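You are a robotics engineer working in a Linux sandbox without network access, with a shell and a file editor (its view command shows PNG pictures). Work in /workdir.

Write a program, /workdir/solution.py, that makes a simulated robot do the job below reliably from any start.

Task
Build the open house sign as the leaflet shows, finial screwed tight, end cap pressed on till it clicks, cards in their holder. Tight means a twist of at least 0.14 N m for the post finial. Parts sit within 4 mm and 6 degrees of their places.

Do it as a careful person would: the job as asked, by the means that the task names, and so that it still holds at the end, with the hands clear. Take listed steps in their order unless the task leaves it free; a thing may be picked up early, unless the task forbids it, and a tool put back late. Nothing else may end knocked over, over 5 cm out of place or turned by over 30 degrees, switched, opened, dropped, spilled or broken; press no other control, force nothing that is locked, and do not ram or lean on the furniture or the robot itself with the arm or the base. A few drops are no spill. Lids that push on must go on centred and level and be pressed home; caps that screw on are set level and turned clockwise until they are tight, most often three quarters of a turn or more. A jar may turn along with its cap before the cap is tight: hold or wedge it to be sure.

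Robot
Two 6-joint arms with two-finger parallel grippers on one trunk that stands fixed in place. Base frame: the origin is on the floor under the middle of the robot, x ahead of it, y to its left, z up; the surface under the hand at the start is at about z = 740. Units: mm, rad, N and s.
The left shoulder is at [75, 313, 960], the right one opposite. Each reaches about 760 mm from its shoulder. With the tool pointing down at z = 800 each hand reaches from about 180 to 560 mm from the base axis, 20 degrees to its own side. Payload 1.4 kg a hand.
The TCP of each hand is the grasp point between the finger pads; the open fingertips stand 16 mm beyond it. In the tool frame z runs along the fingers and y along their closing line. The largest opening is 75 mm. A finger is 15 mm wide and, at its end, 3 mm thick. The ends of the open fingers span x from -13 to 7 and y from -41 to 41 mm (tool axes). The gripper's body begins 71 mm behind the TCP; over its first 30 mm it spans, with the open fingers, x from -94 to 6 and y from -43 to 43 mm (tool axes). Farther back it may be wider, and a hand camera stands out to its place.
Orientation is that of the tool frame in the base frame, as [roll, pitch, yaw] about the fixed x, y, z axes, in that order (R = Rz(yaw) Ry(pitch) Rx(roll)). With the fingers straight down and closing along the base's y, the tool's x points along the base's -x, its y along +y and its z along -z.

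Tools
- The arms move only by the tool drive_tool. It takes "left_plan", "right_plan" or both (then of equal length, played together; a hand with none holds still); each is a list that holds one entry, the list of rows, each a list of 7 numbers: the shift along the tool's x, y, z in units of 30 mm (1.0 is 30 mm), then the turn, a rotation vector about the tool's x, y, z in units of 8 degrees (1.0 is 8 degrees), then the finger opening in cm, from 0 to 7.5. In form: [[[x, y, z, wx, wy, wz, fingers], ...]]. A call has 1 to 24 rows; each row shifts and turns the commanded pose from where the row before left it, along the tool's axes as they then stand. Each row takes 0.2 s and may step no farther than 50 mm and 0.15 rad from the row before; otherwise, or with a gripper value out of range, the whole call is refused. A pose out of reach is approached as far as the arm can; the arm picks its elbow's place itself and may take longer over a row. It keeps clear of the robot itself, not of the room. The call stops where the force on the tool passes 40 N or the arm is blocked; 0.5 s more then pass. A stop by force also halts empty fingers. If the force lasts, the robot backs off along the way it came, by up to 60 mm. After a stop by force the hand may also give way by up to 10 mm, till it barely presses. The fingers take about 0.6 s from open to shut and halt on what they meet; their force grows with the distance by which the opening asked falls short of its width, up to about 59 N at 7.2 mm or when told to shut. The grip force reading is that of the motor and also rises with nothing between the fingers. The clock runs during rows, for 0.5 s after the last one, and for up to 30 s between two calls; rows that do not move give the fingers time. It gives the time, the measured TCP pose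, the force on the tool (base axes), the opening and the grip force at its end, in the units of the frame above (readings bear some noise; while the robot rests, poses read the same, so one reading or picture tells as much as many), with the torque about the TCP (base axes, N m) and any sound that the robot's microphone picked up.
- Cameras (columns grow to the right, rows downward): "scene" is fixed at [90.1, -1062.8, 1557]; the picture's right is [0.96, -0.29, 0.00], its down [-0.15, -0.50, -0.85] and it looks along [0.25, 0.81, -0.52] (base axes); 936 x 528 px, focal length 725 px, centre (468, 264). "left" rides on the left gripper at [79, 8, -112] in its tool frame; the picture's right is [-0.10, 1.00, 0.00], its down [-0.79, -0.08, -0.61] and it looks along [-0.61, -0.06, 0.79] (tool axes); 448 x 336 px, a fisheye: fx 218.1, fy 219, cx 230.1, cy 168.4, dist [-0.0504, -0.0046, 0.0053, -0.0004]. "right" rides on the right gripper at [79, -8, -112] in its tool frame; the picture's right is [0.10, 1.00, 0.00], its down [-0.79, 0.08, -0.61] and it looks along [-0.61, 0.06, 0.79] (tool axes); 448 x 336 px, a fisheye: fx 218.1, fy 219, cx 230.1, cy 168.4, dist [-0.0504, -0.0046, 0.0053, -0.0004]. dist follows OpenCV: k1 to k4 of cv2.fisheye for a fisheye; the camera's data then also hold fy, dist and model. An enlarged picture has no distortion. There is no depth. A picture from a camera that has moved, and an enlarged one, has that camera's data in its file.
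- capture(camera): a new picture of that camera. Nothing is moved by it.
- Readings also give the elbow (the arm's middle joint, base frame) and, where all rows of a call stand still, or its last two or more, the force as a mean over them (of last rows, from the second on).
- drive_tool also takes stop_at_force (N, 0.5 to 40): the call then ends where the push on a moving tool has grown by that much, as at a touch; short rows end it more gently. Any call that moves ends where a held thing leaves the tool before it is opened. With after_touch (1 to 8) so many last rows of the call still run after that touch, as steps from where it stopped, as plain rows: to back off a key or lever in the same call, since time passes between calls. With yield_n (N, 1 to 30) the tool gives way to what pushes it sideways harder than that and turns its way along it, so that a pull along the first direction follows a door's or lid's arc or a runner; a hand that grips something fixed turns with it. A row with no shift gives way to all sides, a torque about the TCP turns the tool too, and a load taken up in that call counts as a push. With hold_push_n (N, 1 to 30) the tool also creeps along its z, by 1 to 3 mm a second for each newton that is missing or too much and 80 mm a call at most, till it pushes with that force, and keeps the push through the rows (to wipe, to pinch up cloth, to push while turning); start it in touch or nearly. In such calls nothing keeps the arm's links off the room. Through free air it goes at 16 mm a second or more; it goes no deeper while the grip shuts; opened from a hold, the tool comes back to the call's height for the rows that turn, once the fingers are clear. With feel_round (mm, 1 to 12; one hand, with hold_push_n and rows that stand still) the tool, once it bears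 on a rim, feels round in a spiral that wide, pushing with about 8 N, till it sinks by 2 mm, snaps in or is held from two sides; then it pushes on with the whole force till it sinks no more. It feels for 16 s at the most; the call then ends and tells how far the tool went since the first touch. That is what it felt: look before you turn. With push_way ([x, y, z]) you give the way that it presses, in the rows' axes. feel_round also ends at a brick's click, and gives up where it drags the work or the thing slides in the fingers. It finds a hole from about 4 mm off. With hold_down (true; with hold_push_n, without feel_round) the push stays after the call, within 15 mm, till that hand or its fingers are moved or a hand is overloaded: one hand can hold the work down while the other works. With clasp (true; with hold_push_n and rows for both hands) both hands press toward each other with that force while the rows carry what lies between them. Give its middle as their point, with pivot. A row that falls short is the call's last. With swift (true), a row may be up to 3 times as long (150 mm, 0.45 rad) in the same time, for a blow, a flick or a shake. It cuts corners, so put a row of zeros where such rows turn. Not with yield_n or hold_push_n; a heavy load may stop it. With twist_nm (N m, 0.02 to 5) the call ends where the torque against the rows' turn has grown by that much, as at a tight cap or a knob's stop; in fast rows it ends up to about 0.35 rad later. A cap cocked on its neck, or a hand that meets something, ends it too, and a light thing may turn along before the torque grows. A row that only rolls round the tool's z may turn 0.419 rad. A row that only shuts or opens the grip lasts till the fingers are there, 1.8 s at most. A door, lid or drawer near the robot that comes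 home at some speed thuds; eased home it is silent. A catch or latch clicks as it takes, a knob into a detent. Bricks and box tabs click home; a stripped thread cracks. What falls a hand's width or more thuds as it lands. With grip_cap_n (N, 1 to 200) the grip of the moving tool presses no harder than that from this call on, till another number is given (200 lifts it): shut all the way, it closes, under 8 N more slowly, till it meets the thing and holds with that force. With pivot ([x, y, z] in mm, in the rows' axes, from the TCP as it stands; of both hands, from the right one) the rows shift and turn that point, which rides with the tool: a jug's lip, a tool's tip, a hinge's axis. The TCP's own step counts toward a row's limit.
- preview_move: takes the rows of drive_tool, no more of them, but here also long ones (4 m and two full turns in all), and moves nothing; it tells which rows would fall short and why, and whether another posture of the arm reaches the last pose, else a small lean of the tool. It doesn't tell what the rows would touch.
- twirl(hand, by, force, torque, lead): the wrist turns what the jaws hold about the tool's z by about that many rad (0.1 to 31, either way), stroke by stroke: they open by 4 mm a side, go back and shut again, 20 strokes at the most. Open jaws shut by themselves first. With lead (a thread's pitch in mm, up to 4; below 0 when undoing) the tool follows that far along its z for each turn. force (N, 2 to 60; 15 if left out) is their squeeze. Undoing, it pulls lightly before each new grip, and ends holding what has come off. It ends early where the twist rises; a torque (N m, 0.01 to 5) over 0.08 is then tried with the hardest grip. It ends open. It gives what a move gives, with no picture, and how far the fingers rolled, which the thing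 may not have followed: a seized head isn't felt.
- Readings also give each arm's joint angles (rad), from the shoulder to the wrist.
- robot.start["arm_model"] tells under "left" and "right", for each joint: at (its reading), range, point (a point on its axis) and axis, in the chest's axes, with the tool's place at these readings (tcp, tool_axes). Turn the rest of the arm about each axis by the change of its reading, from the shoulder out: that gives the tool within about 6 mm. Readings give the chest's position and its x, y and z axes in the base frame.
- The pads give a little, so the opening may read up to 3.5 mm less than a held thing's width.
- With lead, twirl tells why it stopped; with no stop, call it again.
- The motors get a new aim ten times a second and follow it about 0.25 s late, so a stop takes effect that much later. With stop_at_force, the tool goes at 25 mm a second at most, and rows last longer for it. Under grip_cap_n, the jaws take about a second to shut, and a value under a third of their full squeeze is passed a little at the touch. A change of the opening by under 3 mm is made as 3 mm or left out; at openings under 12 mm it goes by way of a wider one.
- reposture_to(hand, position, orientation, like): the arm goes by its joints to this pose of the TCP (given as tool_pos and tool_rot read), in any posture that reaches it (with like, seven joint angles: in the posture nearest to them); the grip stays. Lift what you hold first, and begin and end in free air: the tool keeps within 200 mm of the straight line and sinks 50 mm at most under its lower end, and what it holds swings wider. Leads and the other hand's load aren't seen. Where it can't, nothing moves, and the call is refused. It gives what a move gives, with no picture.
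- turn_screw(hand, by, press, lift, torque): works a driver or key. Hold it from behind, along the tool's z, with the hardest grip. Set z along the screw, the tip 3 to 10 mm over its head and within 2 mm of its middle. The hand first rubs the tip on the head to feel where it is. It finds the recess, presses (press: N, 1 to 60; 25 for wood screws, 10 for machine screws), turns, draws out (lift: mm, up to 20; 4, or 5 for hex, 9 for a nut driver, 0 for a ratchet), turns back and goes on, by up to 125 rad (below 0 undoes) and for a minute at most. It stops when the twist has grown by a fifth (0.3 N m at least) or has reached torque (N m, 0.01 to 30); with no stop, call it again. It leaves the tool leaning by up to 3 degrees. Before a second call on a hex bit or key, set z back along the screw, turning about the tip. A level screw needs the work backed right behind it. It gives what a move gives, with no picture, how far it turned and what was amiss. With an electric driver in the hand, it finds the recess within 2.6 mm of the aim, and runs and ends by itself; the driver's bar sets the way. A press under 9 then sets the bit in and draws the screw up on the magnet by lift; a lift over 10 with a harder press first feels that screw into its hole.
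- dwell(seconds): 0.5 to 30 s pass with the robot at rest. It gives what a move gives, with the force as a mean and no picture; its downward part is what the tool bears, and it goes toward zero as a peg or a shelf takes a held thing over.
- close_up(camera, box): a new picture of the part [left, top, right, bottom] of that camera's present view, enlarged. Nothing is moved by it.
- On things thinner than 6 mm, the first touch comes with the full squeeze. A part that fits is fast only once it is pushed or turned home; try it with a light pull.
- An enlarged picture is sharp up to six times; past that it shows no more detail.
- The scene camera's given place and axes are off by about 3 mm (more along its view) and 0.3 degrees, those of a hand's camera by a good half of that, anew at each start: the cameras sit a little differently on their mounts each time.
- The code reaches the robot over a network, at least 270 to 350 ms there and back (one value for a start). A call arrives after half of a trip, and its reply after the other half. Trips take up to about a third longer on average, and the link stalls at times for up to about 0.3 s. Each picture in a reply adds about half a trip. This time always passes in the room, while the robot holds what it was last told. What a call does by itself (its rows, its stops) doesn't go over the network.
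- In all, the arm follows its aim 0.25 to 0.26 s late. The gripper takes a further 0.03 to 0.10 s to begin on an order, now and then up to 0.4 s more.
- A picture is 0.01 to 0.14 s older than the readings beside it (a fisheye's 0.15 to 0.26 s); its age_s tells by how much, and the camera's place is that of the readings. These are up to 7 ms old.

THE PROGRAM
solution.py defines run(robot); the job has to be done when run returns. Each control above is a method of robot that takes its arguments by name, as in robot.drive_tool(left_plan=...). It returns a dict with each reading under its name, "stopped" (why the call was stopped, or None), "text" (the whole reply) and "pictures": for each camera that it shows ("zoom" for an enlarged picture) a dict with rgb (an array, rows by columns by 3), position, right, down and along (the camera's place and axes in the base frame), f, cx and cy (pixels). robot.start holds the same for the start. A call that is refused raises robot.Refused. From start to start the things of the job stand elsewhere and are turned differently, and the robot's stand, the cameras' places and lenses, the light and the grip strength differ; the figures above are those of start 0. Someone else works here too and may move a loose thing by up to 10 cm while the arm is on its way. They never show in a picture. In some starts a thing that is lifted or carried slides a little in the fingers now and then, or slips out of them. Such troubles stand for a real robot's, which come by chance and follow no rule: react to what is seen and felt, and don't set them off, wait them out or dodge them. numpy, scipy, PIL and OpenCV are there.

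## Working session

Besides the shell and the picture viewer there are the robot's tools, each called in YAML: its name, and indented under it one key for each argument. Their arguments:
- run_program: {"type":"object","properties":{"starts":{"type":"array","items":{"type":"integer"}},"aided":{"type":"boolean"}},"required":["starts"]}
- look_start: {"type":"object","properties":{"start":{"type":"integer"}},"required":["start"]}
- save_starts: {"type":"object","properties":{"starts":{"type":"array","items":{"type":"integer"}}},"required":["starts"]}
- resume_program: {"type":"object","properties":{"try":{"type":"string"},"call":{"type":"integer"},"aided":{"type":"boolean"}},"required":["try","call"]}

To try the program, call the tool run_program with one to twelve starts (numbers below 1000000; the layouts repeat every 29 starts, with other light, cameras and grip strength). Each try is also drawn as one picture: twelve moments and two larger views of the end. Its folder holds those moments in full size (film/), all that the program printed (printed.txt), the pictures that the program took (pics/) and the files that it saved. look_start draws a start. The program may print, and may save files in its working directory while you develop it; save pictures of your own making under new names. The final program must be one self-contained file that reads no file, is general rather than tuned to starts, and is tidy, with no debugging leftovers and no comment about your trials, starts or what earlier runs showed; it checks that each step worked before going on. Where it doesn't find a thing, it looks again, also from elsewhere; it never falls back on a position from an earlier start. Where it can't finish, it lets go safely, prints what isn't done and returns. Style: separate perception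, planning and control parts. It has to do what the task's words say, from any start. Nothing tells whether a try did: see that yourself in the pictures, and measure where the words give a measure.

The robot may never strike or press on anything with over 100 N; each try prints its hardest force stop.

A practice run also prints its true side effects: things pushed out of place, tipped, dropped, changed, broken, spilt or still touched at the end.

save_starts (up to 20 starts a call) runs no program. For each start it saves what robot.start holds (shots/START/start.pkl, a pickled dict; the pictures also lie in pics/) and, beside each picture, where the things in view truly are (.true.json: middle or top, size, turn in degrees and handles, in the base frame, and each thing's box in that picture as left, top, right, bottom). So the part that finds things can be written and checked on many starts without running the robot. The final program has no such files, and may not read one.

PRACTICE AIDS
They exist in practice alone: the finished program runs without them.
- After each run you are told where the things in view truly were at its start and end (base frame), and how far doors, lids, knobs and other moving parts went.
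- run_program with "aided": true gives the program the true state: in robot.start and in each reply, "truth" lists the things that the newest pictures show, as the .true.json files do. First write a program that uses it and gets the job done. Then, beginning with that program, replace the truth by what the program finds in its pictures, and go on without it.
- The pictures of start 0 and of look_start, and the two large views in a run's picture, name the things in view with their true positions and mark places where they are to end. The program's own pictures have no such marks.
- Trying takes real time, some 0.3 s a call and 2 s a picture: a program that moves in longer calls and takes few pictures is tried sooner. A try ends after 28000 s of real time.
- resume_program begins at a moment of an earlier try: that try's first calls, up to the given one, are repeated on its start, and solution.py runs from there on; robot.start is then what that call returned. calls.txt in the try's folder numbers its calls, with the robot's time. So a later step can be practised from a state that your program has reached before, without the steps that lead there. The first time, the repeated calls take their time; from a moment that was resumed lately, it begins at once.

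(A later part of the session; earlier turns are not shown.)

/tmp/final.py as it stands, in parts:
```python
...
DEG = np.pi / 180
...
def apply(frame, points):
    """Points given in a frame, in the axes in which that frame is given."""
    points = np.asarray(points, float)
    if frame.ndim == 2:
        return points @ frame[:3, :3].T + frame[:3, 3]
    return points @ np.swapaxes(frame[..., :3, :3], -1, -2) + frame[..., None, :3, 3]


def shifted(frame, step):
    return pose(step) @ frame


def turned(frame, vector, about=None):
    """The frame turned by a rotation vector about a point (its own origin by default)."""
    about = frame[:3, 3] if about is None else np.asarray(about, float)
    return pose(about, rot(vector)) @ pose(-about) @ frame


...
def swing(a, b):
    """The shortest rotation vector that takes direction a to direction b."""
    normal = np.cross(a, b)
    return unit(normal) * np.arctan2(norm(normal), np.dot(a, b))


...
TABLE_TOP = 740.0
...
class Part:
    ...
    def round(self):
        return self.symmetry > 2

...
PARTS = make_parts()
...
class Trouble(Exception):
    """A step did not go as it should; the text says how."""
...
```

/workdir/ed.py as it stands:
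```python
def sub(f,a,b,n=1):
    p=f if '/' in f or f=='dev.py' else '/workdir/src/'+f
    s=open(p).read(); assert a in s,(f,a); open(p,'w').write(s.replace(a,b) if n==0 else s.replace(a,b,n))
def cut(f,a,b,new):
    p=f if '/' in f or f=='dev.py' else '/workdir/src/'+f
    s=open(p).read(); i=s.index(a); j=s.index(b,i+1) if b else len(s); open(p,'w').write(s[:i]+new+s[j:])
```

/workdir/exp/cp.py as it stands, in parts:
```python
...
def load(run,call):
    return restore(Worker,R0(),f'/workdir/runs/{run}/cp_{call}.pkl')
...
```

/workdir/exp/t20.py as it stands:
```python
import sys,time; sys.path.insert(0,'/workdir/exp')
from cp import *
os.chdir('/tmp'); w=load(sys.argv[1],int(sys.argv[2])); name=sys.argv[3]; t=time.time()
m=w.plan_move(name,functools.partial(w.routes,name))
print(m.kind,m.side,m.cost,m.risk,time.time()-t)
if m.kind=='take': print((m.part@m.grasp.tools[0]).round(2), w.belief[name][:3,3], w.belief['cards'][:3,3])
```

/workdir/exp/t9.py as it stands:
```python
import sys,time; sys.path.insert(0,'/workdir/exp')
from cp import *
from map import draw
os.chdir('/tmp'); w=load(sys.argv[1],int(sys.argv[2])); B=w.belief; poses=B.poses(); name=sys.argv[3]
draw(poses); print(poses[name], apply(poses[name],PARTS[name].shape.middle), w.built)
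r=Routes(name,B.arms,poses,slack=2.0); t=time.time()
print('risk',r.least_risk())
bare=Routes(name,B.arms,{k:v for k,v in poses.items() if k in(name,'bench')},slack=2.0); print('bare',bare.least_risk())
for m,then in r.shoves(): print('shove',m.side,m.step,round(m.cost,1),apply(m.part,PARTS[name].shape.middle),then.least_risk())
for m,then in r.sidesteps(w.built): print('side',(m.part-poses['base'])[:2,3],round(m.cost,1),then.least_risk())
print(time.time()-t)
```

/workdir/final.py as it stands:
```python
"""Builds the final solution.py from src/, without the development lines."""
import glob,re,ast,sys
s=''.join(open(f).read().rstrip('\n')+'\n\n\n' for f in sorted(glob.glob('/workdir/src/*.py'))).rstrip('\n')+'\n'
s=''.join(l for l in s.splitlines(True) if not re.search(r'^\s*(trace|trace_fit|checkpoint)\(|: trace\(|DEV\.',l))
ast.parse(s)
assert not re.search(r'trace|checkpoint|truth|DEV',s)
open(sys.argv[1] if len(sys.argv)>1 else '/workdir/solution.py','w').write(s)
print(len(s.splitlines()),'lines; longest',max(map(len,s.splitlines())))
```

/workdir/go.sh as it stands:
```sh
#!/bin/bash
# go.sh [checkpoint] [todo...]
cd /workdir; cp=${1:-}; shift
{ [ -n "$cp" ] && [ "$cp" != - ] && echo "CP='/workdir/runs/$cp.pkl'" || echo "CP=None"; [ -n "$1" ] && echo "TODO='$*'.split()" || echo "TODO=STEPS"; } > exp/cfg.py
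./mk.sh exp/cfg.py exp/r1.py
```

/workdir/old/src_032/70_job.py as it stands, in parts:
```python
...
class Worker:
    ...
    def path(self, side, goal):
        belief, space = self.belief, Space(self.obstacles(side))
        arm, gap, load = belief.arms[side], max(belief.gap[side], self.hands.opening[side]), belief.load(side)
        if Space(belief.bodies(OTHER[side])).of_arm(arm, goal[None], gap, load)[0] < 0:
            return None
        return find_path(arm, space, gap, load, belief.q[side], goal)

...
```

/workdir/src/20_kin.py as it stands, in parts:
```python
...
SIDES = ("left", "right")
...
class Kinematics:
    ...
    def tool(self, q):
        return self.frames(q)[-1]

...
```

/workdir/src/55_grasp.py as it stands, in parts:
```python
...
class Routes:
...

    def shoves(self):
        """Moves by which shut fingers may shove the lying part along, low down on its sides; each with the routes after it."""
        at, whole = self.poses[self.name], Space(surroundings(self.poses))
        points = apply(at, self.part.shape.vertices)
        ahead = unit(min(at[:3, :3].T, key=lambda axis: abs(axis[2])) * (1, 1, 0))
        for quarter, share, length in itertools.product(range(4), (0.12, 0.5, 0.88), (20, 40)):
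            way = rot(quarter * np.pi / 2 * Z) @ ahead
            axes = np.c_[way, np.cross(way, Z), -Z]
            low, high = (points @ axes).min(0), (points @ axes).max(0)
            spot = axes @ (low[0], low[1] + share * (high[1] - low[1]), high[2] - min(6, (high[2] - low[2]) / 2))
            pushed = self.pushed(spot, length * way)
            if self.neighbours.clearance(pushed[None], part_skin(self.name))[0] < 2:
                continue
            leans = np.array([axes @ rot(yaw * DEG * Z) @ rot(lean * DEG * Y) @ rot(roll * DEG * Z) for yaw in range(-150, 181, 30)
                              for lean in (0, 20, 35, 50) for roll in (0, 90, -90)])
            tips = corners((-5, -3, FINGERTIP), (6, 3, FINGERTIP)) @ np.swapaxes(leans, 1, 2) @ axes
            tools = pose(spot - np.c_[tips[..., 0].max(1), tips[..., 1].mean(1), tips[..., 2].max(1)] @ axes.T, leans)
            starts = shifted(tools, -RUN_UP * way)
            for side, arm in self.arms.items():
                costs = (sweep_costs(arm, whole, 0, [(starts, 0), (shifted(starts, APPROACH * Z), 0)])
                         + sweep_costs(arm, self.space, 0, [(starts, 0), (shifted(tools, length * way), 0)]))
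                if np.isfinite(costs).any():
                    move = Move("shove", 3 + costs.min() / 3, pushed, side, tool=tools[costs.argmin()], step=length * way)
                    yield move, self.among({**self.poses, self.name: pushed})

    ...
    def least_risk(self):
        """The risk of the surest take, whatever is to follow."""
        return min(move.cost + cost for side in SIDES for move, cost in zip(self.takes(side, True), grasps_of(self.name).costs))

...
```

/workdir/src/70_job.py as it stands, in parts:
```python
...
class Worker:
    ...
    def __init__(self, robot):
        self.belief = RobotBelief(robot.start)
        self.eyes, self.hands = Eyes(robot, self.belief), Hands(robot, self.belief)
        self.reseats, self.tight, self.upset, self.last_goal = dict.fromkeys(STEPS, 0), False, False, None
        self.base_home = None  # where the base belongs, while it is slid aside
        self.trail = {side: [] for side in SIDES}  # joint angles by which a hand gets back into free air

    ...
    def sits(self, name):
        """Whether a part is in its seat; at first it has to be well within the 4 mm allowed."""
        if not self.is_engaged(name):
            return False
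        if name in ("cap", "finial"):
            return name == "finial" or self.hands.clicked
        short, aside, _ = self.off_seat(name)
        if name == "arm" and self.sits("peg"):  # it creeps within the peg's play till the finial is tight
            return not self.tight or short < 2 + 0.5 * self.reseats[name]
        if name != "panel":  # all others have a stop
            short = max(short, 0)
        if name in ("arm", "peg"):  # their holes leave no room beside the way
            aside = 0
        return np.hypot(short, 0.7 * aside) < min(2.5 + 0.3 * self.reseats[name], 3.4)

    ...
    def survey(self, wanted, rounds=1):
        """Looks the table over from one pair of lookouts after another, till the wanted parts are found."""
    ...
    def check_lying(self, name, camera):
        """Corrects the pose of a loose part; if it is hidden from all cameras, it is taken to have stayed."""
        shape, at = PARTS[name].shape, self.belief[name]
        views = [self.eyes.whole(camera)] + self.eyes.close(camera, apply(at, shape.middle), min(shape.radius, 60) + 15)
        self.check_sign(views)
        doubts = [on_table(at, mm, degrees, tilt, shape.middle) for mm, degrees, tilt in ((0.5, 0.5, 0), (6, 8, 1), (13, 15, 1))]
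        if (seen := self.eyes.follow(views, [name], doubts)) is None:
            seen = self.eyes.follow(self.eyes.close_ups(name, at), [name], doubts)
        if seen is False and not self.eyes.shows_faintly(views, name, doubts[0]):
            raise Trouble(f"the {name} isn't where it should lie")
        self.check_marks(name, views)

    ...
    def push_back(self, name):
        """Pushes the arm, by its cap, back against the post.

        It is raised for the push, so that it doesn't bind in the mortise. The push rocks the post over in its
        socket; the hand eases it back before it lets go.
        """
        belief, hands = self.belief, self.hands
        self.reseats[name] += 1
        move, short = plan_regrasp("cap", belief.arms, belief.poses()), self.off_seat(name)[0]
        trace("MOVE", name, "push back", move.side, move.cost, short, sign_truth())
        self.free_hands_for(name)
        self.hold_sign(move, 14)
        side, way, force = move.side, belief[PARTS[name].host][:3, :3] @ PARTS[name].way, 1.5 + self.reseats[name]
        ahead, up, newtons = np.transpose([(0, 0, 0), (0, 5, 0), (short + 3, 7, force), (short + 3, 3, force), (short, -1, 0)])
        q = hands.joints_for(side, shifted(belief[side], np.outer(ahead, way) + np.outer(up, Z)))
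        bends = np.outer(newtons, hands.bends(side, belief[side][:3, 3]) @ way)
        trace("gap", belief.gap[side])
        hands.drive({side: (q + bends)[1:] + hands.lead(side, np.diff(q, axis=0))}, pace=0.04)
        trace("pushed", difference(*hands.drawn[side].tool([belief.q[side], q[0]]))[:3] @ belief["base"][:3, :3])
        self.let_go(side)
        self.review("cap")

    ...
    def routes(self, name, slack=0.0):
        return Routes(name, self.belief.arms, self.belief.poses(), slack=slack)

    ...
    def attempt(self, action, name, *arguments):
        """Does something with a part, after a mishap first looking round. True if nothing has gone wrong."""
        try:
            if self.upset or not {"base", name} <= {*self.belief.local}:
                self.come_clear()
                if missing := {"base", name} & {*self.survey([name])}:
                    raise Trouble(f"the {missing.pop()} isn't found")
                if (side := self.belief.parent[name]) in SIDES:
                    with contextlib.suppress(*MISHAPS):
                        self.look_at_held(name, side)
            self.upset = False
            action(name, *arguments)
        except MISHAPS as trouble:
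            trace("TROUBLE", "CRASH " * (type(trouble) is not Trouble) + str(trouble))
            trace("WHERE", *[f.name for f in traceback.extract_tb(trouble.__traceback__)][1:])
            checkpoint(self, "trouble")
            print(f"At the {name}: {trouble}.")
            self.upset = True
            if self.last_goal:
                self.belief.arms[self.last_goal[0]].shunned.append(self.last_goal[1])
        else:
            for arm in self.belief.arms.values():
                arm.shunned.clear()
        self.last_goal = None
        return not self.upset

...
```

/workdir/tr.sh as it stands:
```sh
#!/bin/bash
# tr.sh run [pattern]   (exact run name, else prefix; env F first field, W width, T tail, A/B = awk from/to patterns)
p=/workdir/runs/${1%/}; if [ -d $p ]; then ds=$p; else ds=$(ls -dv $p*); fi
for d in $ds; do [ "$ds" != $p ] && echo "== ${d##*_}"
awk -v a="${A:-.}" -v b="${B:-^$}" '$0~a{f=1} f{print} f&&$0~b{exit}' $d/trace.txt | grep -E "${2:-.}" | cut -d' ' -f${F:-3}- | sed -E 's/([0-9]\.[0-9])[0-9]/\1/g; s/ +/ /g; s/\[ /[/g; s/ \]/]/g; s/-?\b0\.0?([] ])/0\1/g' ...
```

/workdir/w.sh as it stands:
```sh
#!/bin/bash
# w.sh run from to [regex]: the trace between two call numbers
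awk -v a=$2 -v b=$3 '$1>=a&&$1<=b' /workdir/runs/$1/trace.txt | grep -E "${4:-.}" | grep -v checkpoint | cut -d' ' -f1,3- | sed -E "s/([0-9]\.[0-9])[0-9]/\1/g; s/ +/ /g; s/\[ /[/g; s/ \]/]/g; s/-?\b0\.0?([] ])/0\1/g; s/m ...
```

```bash
cd /workdir; for d in runs/061_*; do echo "== ${d##*_}"; A="MOVE (forced|arm push)" W=130 ./tr.sh ${d##*/} "MOVE (forced|arm|panel|rider|cap)|pushed|SIGN..'arm|END" | tr -d "'{}" | sed 's/cap: [^ ]* //'; done
```

```text
== start290
MOVE arm push back right 1.8 3.6 true po+1.0 ar+3.0 pa-0.2 ri+0.5z929
pushed [-3.0 -0.8 0.5]
SIGN arm: 3.0/3.1, panel: 0.0/0.1, rider: -0.1/0.2 true po+1.0 ar+2.0 pa-0.2 ri+1.5z929
MOVE arm push back right 1.8 3.0 true po+1.0 ar+2.0 pa-0.2 ri+1.5z929
pushed [-1.2 1.0 1.3]
SIGN arm: 2.3/2.9, panel: 0.1/0.2, rider: 0.0/0.5 true po+1.0 ar+2.0 pa-0.2 ri+0.5z929
SIGN arm: 1.3/2.8, panel: 0.5/0.3, rider: -0.2/0.8 true po+1.0 ar+2.0 pa-0.2 ri+0.5z929
END undone [] true po+1.0 ar+2.0 pa-0.2 ri+0.5z929
== start291
MOVE forced
MOVE arm push back right 4.7 0.3 true po+1.0 ar+1.0 pa+0.8 ri+0.5z929
pushed [1.2 0.5 -1.4]
SIGN arm: 0.2/2.6, panel: 1.2/0.1, rider: 0.2/0.6 true po+1.0 ar+0 pa+0.8 ri+1.5z929
END undone [] true po+1.0 ar+0 pa+0.8 ri+1.5z929
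== start292
MOVE arm push back right 1.3 3.0 true po+0.2 ar+3.5 pa-0.9 ri+2.2z929
pushed [-0.4 1.3 0.4]
SIGN arm: 0.9/2.4, panel: 0.1/0.2, rider: -0.0/1.6 true po-0.1 ar+1.6 pa-0.9 ri+1.9z929
SIGN arm: 1.2/2.1, panel: -0.1/0.3, rider: -0.1/1.6 true po+0.9 ar+0.6 pa+0.1 ri+1.9z929
END undone [] true po+0.9 ar+0.6 pa+0.1 ri+1.9z929
== start294
MOVE arm push back right 3.2 3.9 true po+1.0 ar+3.0 pa-1.2 ri+2.5z929
pushed [-1.3 -0.4 0.9]
SIGN arm: 3.0/1.8, panel: -2.0/0.5, rider: -0.6/0.8 true po+1.0 ar+2.0 pa-1.2 ri+2.5z929
MOVE arm push back right 3.3 2.9 true po+1.0 ar+2.0 pa-1.2 ri+2.5z929
pushed [-1.0 -0.1 1.3]
SIGN arm: 0.5/1.8, panel: -1.9/0.6, rider: -0.6/1.0 true po+1.0 ar+0 pa-1.2 ri+1.5z929
SIGN arm: 0.0/2.2, panel: -0.6/0.2, rider: -0.5/1.5 true po+1.0 ar+0 pa-1.2 ri+1.5z929
END undone [] true po+1.0 ar+0 pa-1.2 ri+1.5z929
== start295
MOVE forced
MOVE arm push back right 1.8 1.5 true po+1.4 ar+0.5 pa-1.1 ri+0.6z929
pushed [1.1 -0.2 0.3]
SIGN arm: 0.9/2.0, panel: -0.7/0.3, rider: -0.1/0.2 true po+1.4 ar+0.5 pa-1.1 ri+0.6z929
END undone [] true po+1.4 ar+0.5 pa-1.1 ri+0.6z929
== start296
MOVE forced
MOVE arm push back right 4.6 1.7 true po+0.6 ar+2.0 pa+1.8 ri+1.5z929
pushed [-1.3 -1.1 -2.1]
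SIGN arm: 0.6/3.0, panel: 2.1/0.5, rider: -0.0/1.1 true po+0.5 ar+0 pa+1.8 ri+1.5z929
END undone [] true po+0.5 ar+0 pa+1.8 ri+1.5z929
== start297
MOVE arm push back right 1.8 3.0 true po+0 ar+3.0 pa-1.2 ri+2.5z929
pushed [-0.8 0.8 1.1]
SIGN arm: 2.1/1.7, panel: -0.9/0.5, rider: -0.5/1.6 true po+0 ar+3.0 pa-1.2 ri+1.5z929
SIGN arm: 1.9/3.0, panel: -0.3/0.2, rider: -0.5/1.7 true po+0 ar+3.0 pa-1.2 ri+1.5z929
END undone [] true po+0 ar+3.0 pa-1.2 ri+1.5z929
== start300
MOVE forced
MOVE arm push back right 3.0 0.8 true po+1.0 ar+1.0 pa+0.8 ri+0.5z929
pushed [-0.2 1.9 3.3]
SIGN arm: 0.3/2.4, panel: 1.8/0.2, rider: -0.1/0.7 true po+1.0 ar+0 pa+1.8 ri+1.5z929
END undone [] true po+1.0 ar+0 pa+1.8 ri+1.5z929
== start302
MOVE forced
MOVE arm push back right 2.9 0.8 true po+1.0 ar+1.0 pa+0.8 ri+0.5z929
pushed [1.5 1.4 0]
SIGN arm: 0.9/1.9, panel: 1.9/0.3, rider: 0.0/0.2 true po+1.0 ar+1.0 pa+0.8 ri+0.5z929
END undone [] true po+1.0 ar+1.0 pa+0.8 ri+0.5z929
== start304
MOVE forced
MOVE arm push back right 2.3 1.3 true po+1.0 ar+1.0 pa-0.2 ri+0.5z929
pushed [0 1.1 2.4]
SIGN arm: 1.2/2.4, panel: -0.0/0.5, rider: -0.1/0.4 true po+1.0 ar+1.0 pa-0.2 ri+0.5z929
END undone [] true po+1.0 ar+1.0 pa-0.2 ri+0.5z929
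== start306
MOVE arm push back right 1.9 3.1 true po+0.5 ar+3.4 pa-0.2 ri+0.6z929
pushed [0.8 -0.7 -0.3]
SIGN arm: 3.5/2.8, panel: 0.1/0.2, rider: -0.1/0.3 true po+1.5 ar+2.5 pa-0.2 ri+0.6z929
MOVE arm push back right 2.2 3.4 true po+1.5 ar+2.5 pa-0.2 ri+0.6z929
pushed [-1.3 -1.0 -0.5]
SIGN arm: 3.0/2.9, panel: 0.3/0.3, rider: -0.0/0.3 true po+0.5 ar+3.4 pa-1.2 ri-0.4z929
MOVE arm push back right 2.2 3.0 true po+0.5 ar+3.4 pa-1.2 ri-0.4z929
pushed [0 0.1 -0.5]
SIGN arm: 2.0/2.7, panel: 0.2/0.4, rider: -0.1/0.5 true po+1.5 ar+0.4 pa-0.1 ri+1.6z929
SIGN arm: 1.5/2.8, panel: 0.2/0.3, rider: 0.0/0.1 true po+1.5 ar+0.4 pa-0.1 ri+1.6z929
SIGN arm: 1.2/2.6, panel: 0.1/0.1, rider: 0.1/0.3 true po+1.5 ar+0.4 pa-0.1 ri+1.6z929
SIGN arm: 0.5/2.9, panel: 0.7/0.2, rider: 0.2/0.2 true po+1.5 ar+0.4 pa-0.1 ri+1.6z929
MOVE panel reseat right 2.8 6.5 1.3 0.2
SIGN arm: 1.5/2.2, panel: 1.8/0.4, rider: 0.4/2.0 true po+0.4 ar+1.2 pa+1.8 ri+2.5z929
SIGN arm: 1.4/2.1, panel: 1.8/0.3, rider: 0.4/1.9 true po+0.4 ar+1.2 pa+1.8 ri+2.5z929
SIGN arm: 1.3/1.9, panel: 2.0/0.3, rider: 0.3/2.1 true po+0.4 ar+1.2 pa+1.8 ri+2.5z929
SIGN arm: 1.3/1.9, panel: 1.8/0.3, rider: 0.3/1.9 true po+0.4 ar+1.2 pa+1.8 ri+2.5z929
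SIGN arm: 1.0/1.8, panel: 2.1/0.3, rider: 0.2/2.2 true po+0.4 ar+1.2 pa+1.8 ri+2.5z929
SIGN arm: 0.6/1.4, panel: 2.4/0.5, rider: 0.1/2.8 true po+0.4 ar+1.2 pa+1.8 ri+2.5z929
SIGN arm: 1.1/1.8, panel: 1.9/0.4, rider: 0.1/2.1 true po+0.4 ar+1.2 pa+1.8 ri+2.5z929
SIGN arm: 0.9/1.6, panel: 2.2/0.5, rider: 0.1/2.6 true po+0.4 ar+1.2 pa+1.8 ri+2.5z929
SIGN arm: 2.0/1.6, panel: 0.9/0.5, rider: 0.0/1.2 true po+0.4 ar+1.2 pa+1.8 ri+2.5z929
END undone [cards] true po+0.4 ar+1.2 pa+1.8 ri+2.5z929
== start315
MOVE forced
MOVE arm push back right 4.8 1.1 true po+0.1 ar+2.0 pa-2.2 ri-0.5z929
pushed [0.9 1.4 -1.0]
SIGN arm: 0.0/2.2, panel: -1.1/0.3, rider: -0.1/0.2 true po+0.1 ar0 pa-1.2 ri+0.5z929
END undone [] true po+0.1 ar0 pa-1.2 ri+0.5z929
```

```bash
cd /workdir && F=1 W=150 H=70 ./tr.sh 061_start306 "MOVE|TROUBLE|WHERE|FIND cards|BASE|UNSURE" | awk '!/MOVE (post|arm|peg|panel|cap|rider|finial)/'
```

```text
27 83s FIND cards 0 0.6 off 5mm 1deg
39 107s UNSURE 0 []
47 122s UNSURE 1 []
54 135s UNSURE 2 []
54 485s BASE [-42. 0 -6.]
54 674s MOVE holder take None inf inf 2.0 staging
71 710s TROUBLE a move was stopped: stopped in row 6 (left hand): the held thing left the tool; the commanded pose is now the measured one
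71 710s WHERE install make_move place travel go_if_free go drive
100 758s FIND cards 0 0.4 off 15mm 90deg
106 764s UNSURE 0 ['cards']
254 1127s MOVE holder take None inf inf 2.0 staging
340 1396s MOVE holder take None inf inf 2.0 staging
385 1482s FIND cards 0 0.4 off 15mm 90deg
390 1486s UNSURE 0 ['cards']
1132 2929s MOVE holder sidestep None 6.0 inf 2.0 
1132 2932s MOVE cards take left 10.6 0 staging
1136 2950s TROUBLE the cards isn't where it should lie
1136 2950s WHERE install make_move sidestep stage make_move take come_up check_lying
1162 2980s FIND cards 0 0.3 off 15mm 91deg
1162 2980s UNSURE 0 ['cards']
1162 3033s MOVE holder sidestep None 6.0 inf 2.0 
1162 3036s MOVE cards take left 11.0 0.1 staging
1165 3052s TROUBLE the cards isn't where it should lie
1165 3052s WHERE install make_move sidestep stage make_move take come_up check_lying
1190 3081s FIND cards 0 0.4 off 15mm 91deg
1190 3081s UNSURE 0 ['cards']
1190 3135s MOVE holder sidestep None 6.0 inf 2.0 
1190 3139s MOVE cards take left 11.4 0.8 staging
1194 3155s TROUBLE the cards isn't where it should lie
1194 3155s WHERE install make_move sidestep stage make_move take come_up check_lying
1225 3192s FIND cards 0 0.3 off 15mm 90deg
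1225 3192s UNSURE 0 ['cards']
1225 3241s MOVE holder sidestep None 3.2 inf 2.0 
1268 3333s FIND cards 0 0.2 off 755mm 84deg
1268 3333s UNSURE 0 ['cards']
1268 3376s MOVE holder sidestep None 3.2 inf 
1316 3473s FIND cards 0 0.3 off 15mm 90deg
1316 3473s UNSURE 0 ['cards']
1316 3528s MOVE holder shove left 6.1 inf 
1344 3581s FIND cards 0 0.3 off 15mm 90deg
1344 3581s UNSURE 0 ['cards']
1344 3588s MOVE holder take right 38.6 16.6 
1362 3617s MOVE holder hand over right 23.9 inf 
1384 3661s MOVE holder place left 4.1 inf 
```

View /workdir/runs/061_start306/film.png

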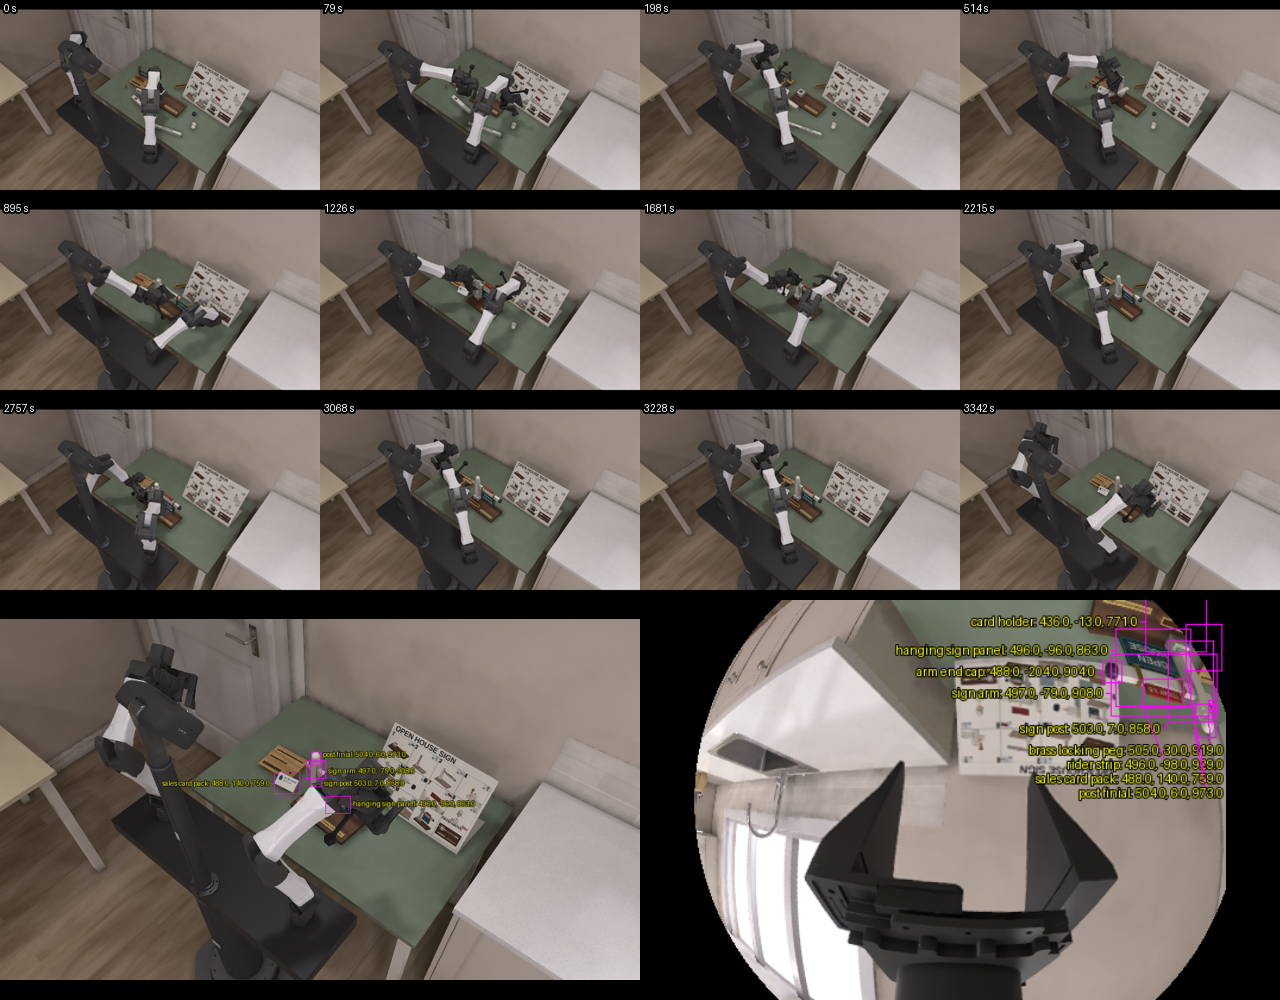

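```bash
cd /workdir && W=140 ./w.sh 061_start306 1440 1560 "MOVE|TROUBLE|FIND cards|UNSURE|fit.* cards|twins"; grep "checkpoint trouble" runs/061_start306/trace.txt | tail -2; c=$(grep "checkpoint trouble" runs/061_start306/trace.txt | tail -1 | cut -d' ' -f1); timeout 100 python3 exp/t9.py 061_start306 $c cards | cut -c1-150 | head -30
```

```text
1494 #519 cards n158 f8 w4 0.1mm 0.8deg
1495 #520 cards n93 f42 w5 p100
1496 #521 cards n133 f23 w5 p100
1497 #522 cards n120 f30 w6 p100
1498 #523 cards n81 f27 w4 p96
1499 twins cards [44+10 36+10 44+16 42+23]
1499 #524 cards n107 f42 w24 p90
1500 #525 cards n104 f22 w4 p100
1500 FIND cards 0 0.4 off 15mm 91deg
1500 UNSURE 0 [cards]
1504 MOVE cards take left 6.0 2.0 
1508 #531 cards n199 f18 w7 4.4mm 1.4deg
1508 #532 cards n236 f6 w3 0.5mm 0.1deg
1508 TROUBLE the cards isnt where it should lie
1529 #544 cards n152 f9 w5 0.8mm 0.9deg
1530 #545 cards n92 f42 w6 p100
1531 #546 cards n133 f27 w6 p100
1532 #547 cards n125 f29 w6 p100
1533 twins cards [38+10 38+10 43+16 44+22]
1533 #548 cards n107 f43 w26 p88
1534 #549 cards n78 f32 w5 p100
1535 #550 cards n103 f22 w4 p100
1535 FIND cards 0 0.4 off 15mm 91deg
1536 twins cards [88-23 88-23 88+28 88+27]
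1536 #551 cards n128 f88 w52 p91
1538 #552 cards n270 f12 w8 p0
1540 #553 cards n211 f8 w4 p25
1540 FIND cards 14 0.7 off 5mm 59deg
1540 UNSURE 0 []
1540 MOVE cards take None inf inf 2.0 
1540 TROUBLE no way is found to bring the cards to its place
1560 #565 cards n203 f79 w53 0.5mm 0.0deg
1560 UNSURE 0 []
1560 MOVE cards take None inf inf 2.0 
1560 TROUBLE no way is found to bring the cards to its place
1636 4255s checkpoint trouble
1655 4314s checkpoint trouble
[[ -0.11  -0.52   0.85 471.02]
 [  0.99  -0.07   0.09 138.84]
 [  0.01   0.85   0.52 745.57]
 [  0.     0.     0.     1.  ]] [492.67 141.21 758.83] ['base', 'post', 'arm', 'peg', 'panel', 'cap', 'rider', 'finial', 'holder']
risk inf
bare inf
side [48.3  12.94] 3.2 inf
side [-48.3   12.94] 3.2 inf
side [-48.3  -12.94] 3.2 inf
side [-35.36 -35.36] 3.2 inf
side [-12.94 -48.3 ] 3.2 inf
side [ 12.94 -48.3 ] 3.2 inf
side [ 35.36 -35.36] 3.2 inf
side [ 48.3  -12.94] 3.2 inf
side [88.27 17.56] 4.2 inf
side [-50.   -74.83] 4.2 inf
side [-17.56 -88.27] 4.2 inf
side [ 17.56 -88.27] 4.2 inf
side [ 50.   -74.83] 4.2 inf
side [ 74.83 -50.  ] 4.2 inf
side [ 88.27 -17.56] 4.2 inf
side [ -45.92 -110.87] 5.0 inf
side [ -15.66 -118.97] 5.0 inf
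side [  15.66 -118.97] 5.0 inf
side [  45.92 -110.87] 5.0 inf
side [ 73.05 -95.2 ] 5.0 inf
25.753955364227295
```

View /workdir/v/a.png

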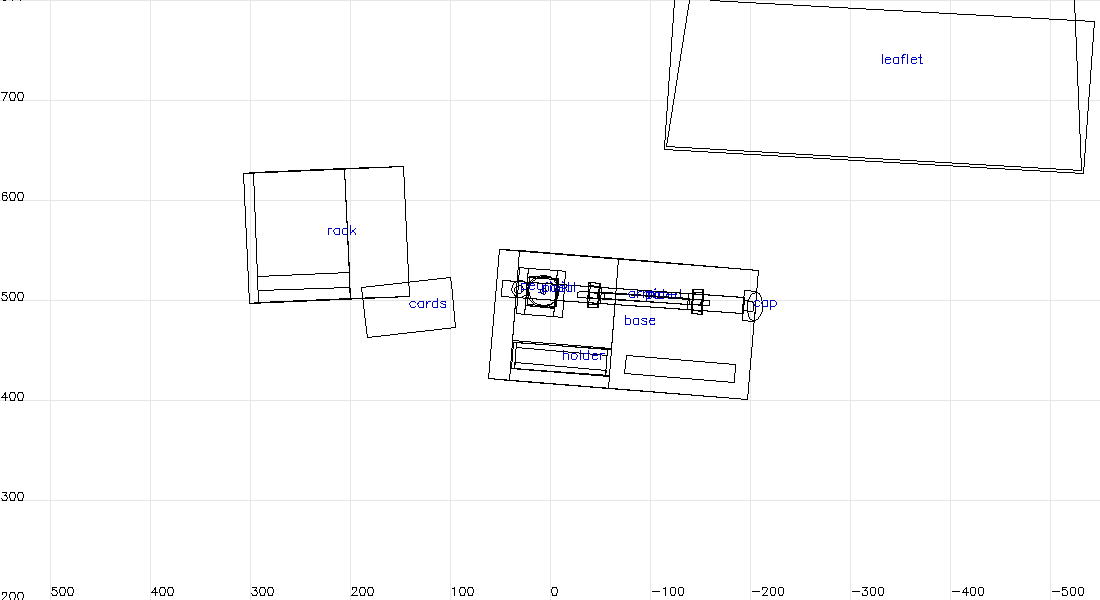

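```bash
cd /workdir && python3 - <<'E'
from ed import sub
sub('src/55_grasp.py','''    def shoves(self):
        """Moves by which shut fingers may shove the lying part along, low down on its sides; each with the routes after it."""
''','''    def settled(self, at):
        """Where the part comes to rest from a pose in which nothing props it up."""
        up = max([*at[:3, :3].T, *-at[:3, :3].T], key=lambda axis: axis[2])
        if not self.part.round and up[2] < np.cos(10 * DEG):
            at = turned(at, swing(up, Z), apply(at, self.part.shape.middle))
        return shifted(at, (TABLE_TOP - apply(at, self.part.shape.vertices)[:, 2].min()) * Z)

    def shoves(self):
        """Moves by which shut fingers may shove the part along, as low on its sides as they can; each with the routes after it."""
''')
sub('src/55_grasp.py','''            pushed = self.pushed(spot, length * way)
            if self.neighbours''','''            if not self.part.round:
                spot[2] = max(spot[2], points[points @ way < low[0] + 2, 2].min() - 10)
            pushed = self.settled(self.pushed(spot, length * way))
            if self.neighbours''')
sub('src/70_job.py','''1.5 + self.reseats[name]
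        ahead, up, newtons = np.transpose([(0, 0, 0), (0, 5, 0), (short + 3, 7, force),''','''min(3.5 + self.reseats[name], 7)
        ahead, up, newtons = np.transpose([(0, 0, 0), (0, 6, 0), (short + 3, 8, force),''')
sub('src/70_job.py','short < 2 + 0.5 * self.reseats[name]','short < 2 + 0.3 * self.reseats[name]')
sub('src/70_job.py','''            raise Trouble(f"the {name} isn't where it should lie")''','''            self.strayed.add(name)
            raise Trouble(f"the {name} isn't where it should lie")''')
sub('src/70_job.py','''        self.trail = {side: [] for side in SIDES}''','''        self.strayed = set()  # parts that were not where they should lie
        self.trail = {side: [] for side in SIDES}''')
sub('src/70_job.py','''                if missing := {"base", name} & {*self.survey([name])}:''','''                wanted, self.strayed = {name, *self.strayed}, set()
                if missing := {"base", name} & {*self.survey(wanted)}:''')
E
./go.sh -; cat > exp/t23.py <<'E'
import sys,time; sys.path.insert(0,'/workdir/exp')
from cp import *
os.chdir('/tmp'); w=load('061_start306',1655); r=w.routes('cards',2.0)
for m,then in r.shoves(): print('shove',m.side,m.step,round(m.cost,1),m.tool[:3,3],m.tool[:3,2],apply(m.part,PARTS['cards'].shape.middle),then.least_risk())
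E
(timeout 100 python3 exp/t23.py & timeout 100 python3 exp/t20.py 061_start306 1655 cards; wait)
```

```text
take None inf inf 31.52759861946106Traceback (most recent call last):
  File "/workdir/exp/t20.py", line 6, in <module>
    if m.kind=='take': print((m.part@m.grasp.tools[0]).round(2), w.belief[name][:3,3], w.belief['cards'][:3,3])
                                     ^^^^^^^^^^^^^
AttributeError: 'NoneType' object has no attribute 'tools'
```

```bash
cd /workdir && python3 final.py /tmp/fin.py && python3 lint.py /tmp/fin.py; grep -nE "#" /tmp/fin.py | grep -v "# ====" | sed -E 's/^([0-9]+):.*#/\1 #/' | cut -c1-130; A="MOVE holder" W=120 H=30 ./tr.sh 061_start296 "MOVE|TROUBLE|WHERE|LAG|SIGN..'holder"; W=130 H=40 ./tr.sh 061_start315 "TROUBLE|WHERE|slide "
```

```text
3390 lines; longest 140
undefined set()
unused global _
1481 part_skin unused {'p'}
2217 plan_slide unused {'arm'}
2222 tipping unused {'arm'}
2873 sidestep unused {'name'}
3112 press_on unused {'goal'}
21 # Geometry
135 # Models: shapes
341 # Models: the parts of the sign
343 # A part's frame is as in the finished sign: x along the sign's arm, z up.
346 # how far the table reaches in front of the base, and to either side
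355 # the colour by which it is found
356 # turns about z that leave it the same
357 # ways to stand or lie, the usual one first
358 # (middle, closing line, width, cost)
360 # its pose in the host's frame
361 # the way in, in the host's frame
362 # from the first touch to the seat
363 # the points of the part that enter, one after the other
364 # from the nose to a corner, if it is to enter corner first
365 # that corner is set this far inside the mouth
366 # the nose goes round its host, not into it
367 # the costs of setting it down in the first of these ways
368 # this deep in a mouth, it is surely in
369 # it may be let go this far short of the seat
370 # on its way in it rides this far above the seat
371 # the range of degrees by which it may be turned in its usual rest
372 # it first stands in the rack, this far above the table
415 # the wall behind the table and the counter beside it, from where the base first lies
458 # How far each part may shift and turn in its seat, in its own axes.
462 # Patches with print or an opening, which tell apart poses that have the same outline.
503 # Models: the robot
572 # N mm for each rad
587 # postures in which the present step has gone wrong
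660 # the wrist meets its stop by its true angle
665 # Perception: pictures and colours
668 # For each paint: its log red/green and log blue/green beyond those of the table (mean and
669 # covariance), and the range of its brightness as a multiple of the table's.
763 # Perception: fitting a shape's edges to pictures
806 # one edge's points share much of their error
882 # Perception: what is known of where things are
1054 # how many edge points were to be seen
1055 # the share of them that was found
1056 # the least such share among the edges that fix any one motion of the first part
1057 # the share of that part's surface that has its colour, where this was looked at
1128 # Perception: guessing where a part is from its colour and bulk
1142 # it hides what lies behind it, so only its foot tells
1208 # Perception: taking pictures and following parts in them
1212 # merits of a sighting
1218 # how clearly a part's marks have borne out its pose since it was found
1457 # Planning: free space
1460 # clearances are not measured beyond this
1535 # Planning: paths and viewpoints
1542 # about how far the hand goes for a radian of each joint
1543 # loose things may have been moved anywhere below this
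1544 # postures tried, care, headroom
1658 # Planning: grasps, and the way of a part from where it lies to its seat
1661 # the hand comes up to a grasp, and leaves it, along its fingers from this far
1662 # a part is lifted off, and set down from, this high
1663 # a part is lined up this far before its first touch
1664 # and a shoving fingertip this far
1666 # a take of higher risk may well leave the part worse off
1705 # the part's pose; of a sidestep, the base's
1706 # the hand that takes it
1709 # of a take: its own share of the cost
1710 # of a shove: the tool's pose at the first touch, and its step from there
1712 # of a hold on the sign: the part that is held
1906 # the hand's own camera should look down into the mouth
2146 # Planning: looking ahead to later steps
2232 # Control: moving the arms
2242 # how far each joint trails its aim
2249 # something has been heard to click home, and not to come off since
2250 # something has been heard to fall
2368 # a leading corner is set about this deep into the mouth
2374 # the hand's pose on the part, from before the part was caught in its seat
2437 # keeps a nearly straight elbow from flapping
2501 # The job
2505 # what a step may raise when things aren't as believed
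2506 # for one step, and for one attempt
2507 # the parts that a shake of the sign may move in their seats
2508 # those seen at one look
2509 # the finial's thread: its length, its pitch, and the turns allowed for it
2510 # rad: a joint that trails its aim by much more counts as blocked
2511 # N: somewhat less than it takes to slide the base
2512 # in a faster swing the wrist trails so far that the open fingers jog the post
2513 # N: well under what tips the sign when it acts on the finial
2514 # N m: well over the 0.14 asked for, and well under what turns the base
2524 # where the base belongs, while it is slid aside
2525 # parts that were not where they should lie
2526 # joint angles by which a hand gets back into free air
2528 # ---- how far the sign has got
2556 # it creeps within the peg's play till the finial is tight
2558 # all others have a stop
2560 # their holes leave no room beside the way
2567 # ---- getting about
2613 # ---- looking
2618 # it can only rock in its socket, and is home by the time that it carries the arm
2721 # ---- taking
2855 # the sign tips in this hold: let it sink back
2889 # ---- placing
2958 # in its shallow seat, this tells more than its depth
2959 # it goes only a little way on before it has to be pressed
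2963 # which is easily pushed from its seat
3174 # an idle stroke shows how the arm errs along it
3201 # ---- the course of the job
MOVE holder take right 13.9 7.2 
LAG [-2.1 6.1 -8.0 0.6 0.8 -0.6] [-0.6 1.2 -0.9 1.2 0.3 1.0] [-5.9, 4.2, 0.2]
LAG [-2.1 6.1 -8.0 0.6 0.8 -0.6] [-0.6 1.2 -0.9 1.2 0.3 1.0] [-5.9, 4.2, 0.2]
LAG [-4. 3.9 -11.8 0.6 0.7 -0.1] [-0.6 1.2 -0.8 1.2 0.3 1.0] [-0.4, 0.1, 1.5]
TROUBLE the right hand met something
WHERE install make_move take come_up home_in steer_to check_free
MOVE holder take right 14.1 7.2 
MOVE holder place right 6.7 inf 
TROUBLE the holder doesn't go home
WHERE install make_move place seat push_home
SIGN {'holder': '-0.1/0.3'} true po+0.6 ar+2.0 pa+1.8 ri+1.5z929
MOVE cards take right 31.7 14.4 
MOVE cards set down right 18.2 inf 
MOVE cards take right 14.3 0.1 
MOVE cards hand over right 14.1 inf 
MOVE cards place left 5.1 inf 
SIGN {'holder': '-0.0/0.4', 'cards': '-0.1/1.3'} true po+0.6 ar+2.0 pa+1.8 ri+1.5z929
MOVE forced
MOVE arm push back right 4.6 1.7 true po+0.6 ar+2.0 pa+1.8 ri+1.5z929
TROUBLE the fingers shut to 0 mm on the peg
WHERE install make_move take close_on
slide [-30.5 5.9 -3.5] [-25.9 2.3 -2.2 0.3 0.5 -1.8] [10.5, -1.2, -0.2] [0.0, 0.2, 0.6] 27.5 off 2mm 0deg
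slide [-7.7 -0.7 -2.8] [-1.9 -4.7 -2.6 0.2 0.4 0.1] [11.5, -0.8, 0.4] [-0.0, -0.0, 0.7] 28.0 off 1mm 0deg
slide [-1.7 -1.3 -0.9] [4.8 -5.5 -2.1 0.2 0 2.0] [7.6, -3.2, -0.7] [0.1, -0.2, 1.0] 28.0 off 1mm 0deg
TROUBLE the peg isn't seen in the hand as it was taken
WHERE install make_move place seat push_home look_under_load look_at_joint check_held
slide [40.0 -13.9 2.4] [34.7 -15.6 -0.2 -1.3 -2.4 1.9] [-10.8, 4.8, -1.3] [-0.3, 0.0, -0.5] 27.5 off 4mm 0deg
TROUBLE the sign isn't where it was
WHERE slide_back slide_base check_sign
slide [31.5 -16.4 4.4] [28.1 -14.2 -0.5 -0.7 -2.2 3.0] [-11.6, 13.9, 4.3] [-0.2, 0.0, -0.8] 27.8 off 4mm 0deg
slide [15.3 -1.4 2.4] [11.9 0.7 -2.9 -0.2 -3.6 0.1] [-12.5, 14.3, 3.6] [-0.0, 0.2, -0.9] 27.8 off 5mm 1deg
slide [10.1 2.5 1.6] [6.7 4.7 -4.1 0 -4.0 -0.8] [-0.7, 7.3, 9.9] [0.3, 0.3, -1.1] 27.8 off 7mm 0deg
slide [4.3 1.3 0.9] [0.9 3.5 -3.4 0.1 -4.4 -1.9] [-13.1, 12.4, 6.0] [-0.0, 0.3, -1.3] 28.0 off 11mm 1deg
TROUBLE the base hasn't gone where it should
WHERE slide_back slide_base
```

```bash
cd /workdir && ls && ls src && diff -r src old/src_061 | head -150 && df -h /workdir | tail -1
```

```text
__pycache__
dev.py
ed.py
exp
final.py
fs.sh
go.sh
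lint.py
mk.sh
mocks.sh
ms.sh
old
pics
runs
sheet.py
shots
solution.py
src
start0
tr.sh
v
w.sh
00_head.py
10_shape.py
15_parts.py
20_kin.py
30_view.py
35_belief.py
37_find.py
38_eyes.py
50_space.py
52_path.py
55_grasp.py
60_hands.py
70_job.py
diff -r src/55_grasp.py old/src_061/55_grasp.py
395,401d394
<     def settled(self, at):
<         """Where the part comes to rest from a pose in which nothing props it up."""
<         up = max([*at[:3, :3].T, *-at[:3, :3].T], key=lambda axis: axis[2])
<         if not self.part.round and up[2] < np.cos(10 * DEG):
<             at = turned(at, swing(up, Z), apply(at, self.part.shape.middle))
<         return shifted(at, (TABLE_TOP - apply(at, self.part.shape.vertices)[:, 2].min()) * Z)
< 
403c396
<         """Moves by which shut fingers may shove the part along, as low on its sides as they can; each with the routes after it."""
---
>         """Moves by which shut fingers may shove the lying part along, low down on its sides; each with the routes after it."""
412,414c405
<             if not self.part.round:
<                 spot[2] = max(spot[2], points[points @ way < low[0] + 2, 2].min() - 10)
<             pushed = self.settled(self.pushed(spot, length * way))
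---
>             pushed = self.pushed(spot, length * way)
diff -r src/70_job.py old/src_061/70_job.py
26d25
<         self.strayed = set()  # parts that were not where they should lie
58c57
<             return not self.tight or short < 2 + 0.3 * self.reseats[name]
---
>             return not self.tight or short < 2 + 0.5 * self.reseats[name]
181d179
<             self.strayed.add(name)
620,621c618,619
<         side, way, force = move.side, belief[PARTS[name].host][:3, :3] @ PARTS[name].way, min(3.5 + self.reseats[name], 7)
<         ahead, up, newtons = np.transpose([(0, 0, 0), (0, 6, 0), (short + 3, 8, force), (short + 3, 3, force), (short, -1, 0)])
---
>         side, way, force = move.side, belief[PARTS[name].host][:3, :3] @ PARTS[name].way, 1.5 + self.reseats[name]
>         ahead, up, newtons = np.transpose([(0, 0, 0), (0, 5, 0), (short + 3, 7, force), (short + 3, 3, force), (short, -1, 0)])
825,826c823
<                 wanted, self.strayed = {name, *self.strayed}, set()
<                 if missing := {"base", name} & {*self.survey(wanted)}:
---
>                 if missing := {"base", name} & {*self.survey([name])}:
/dev/vda        252G  6.4G   75G   8% /
```

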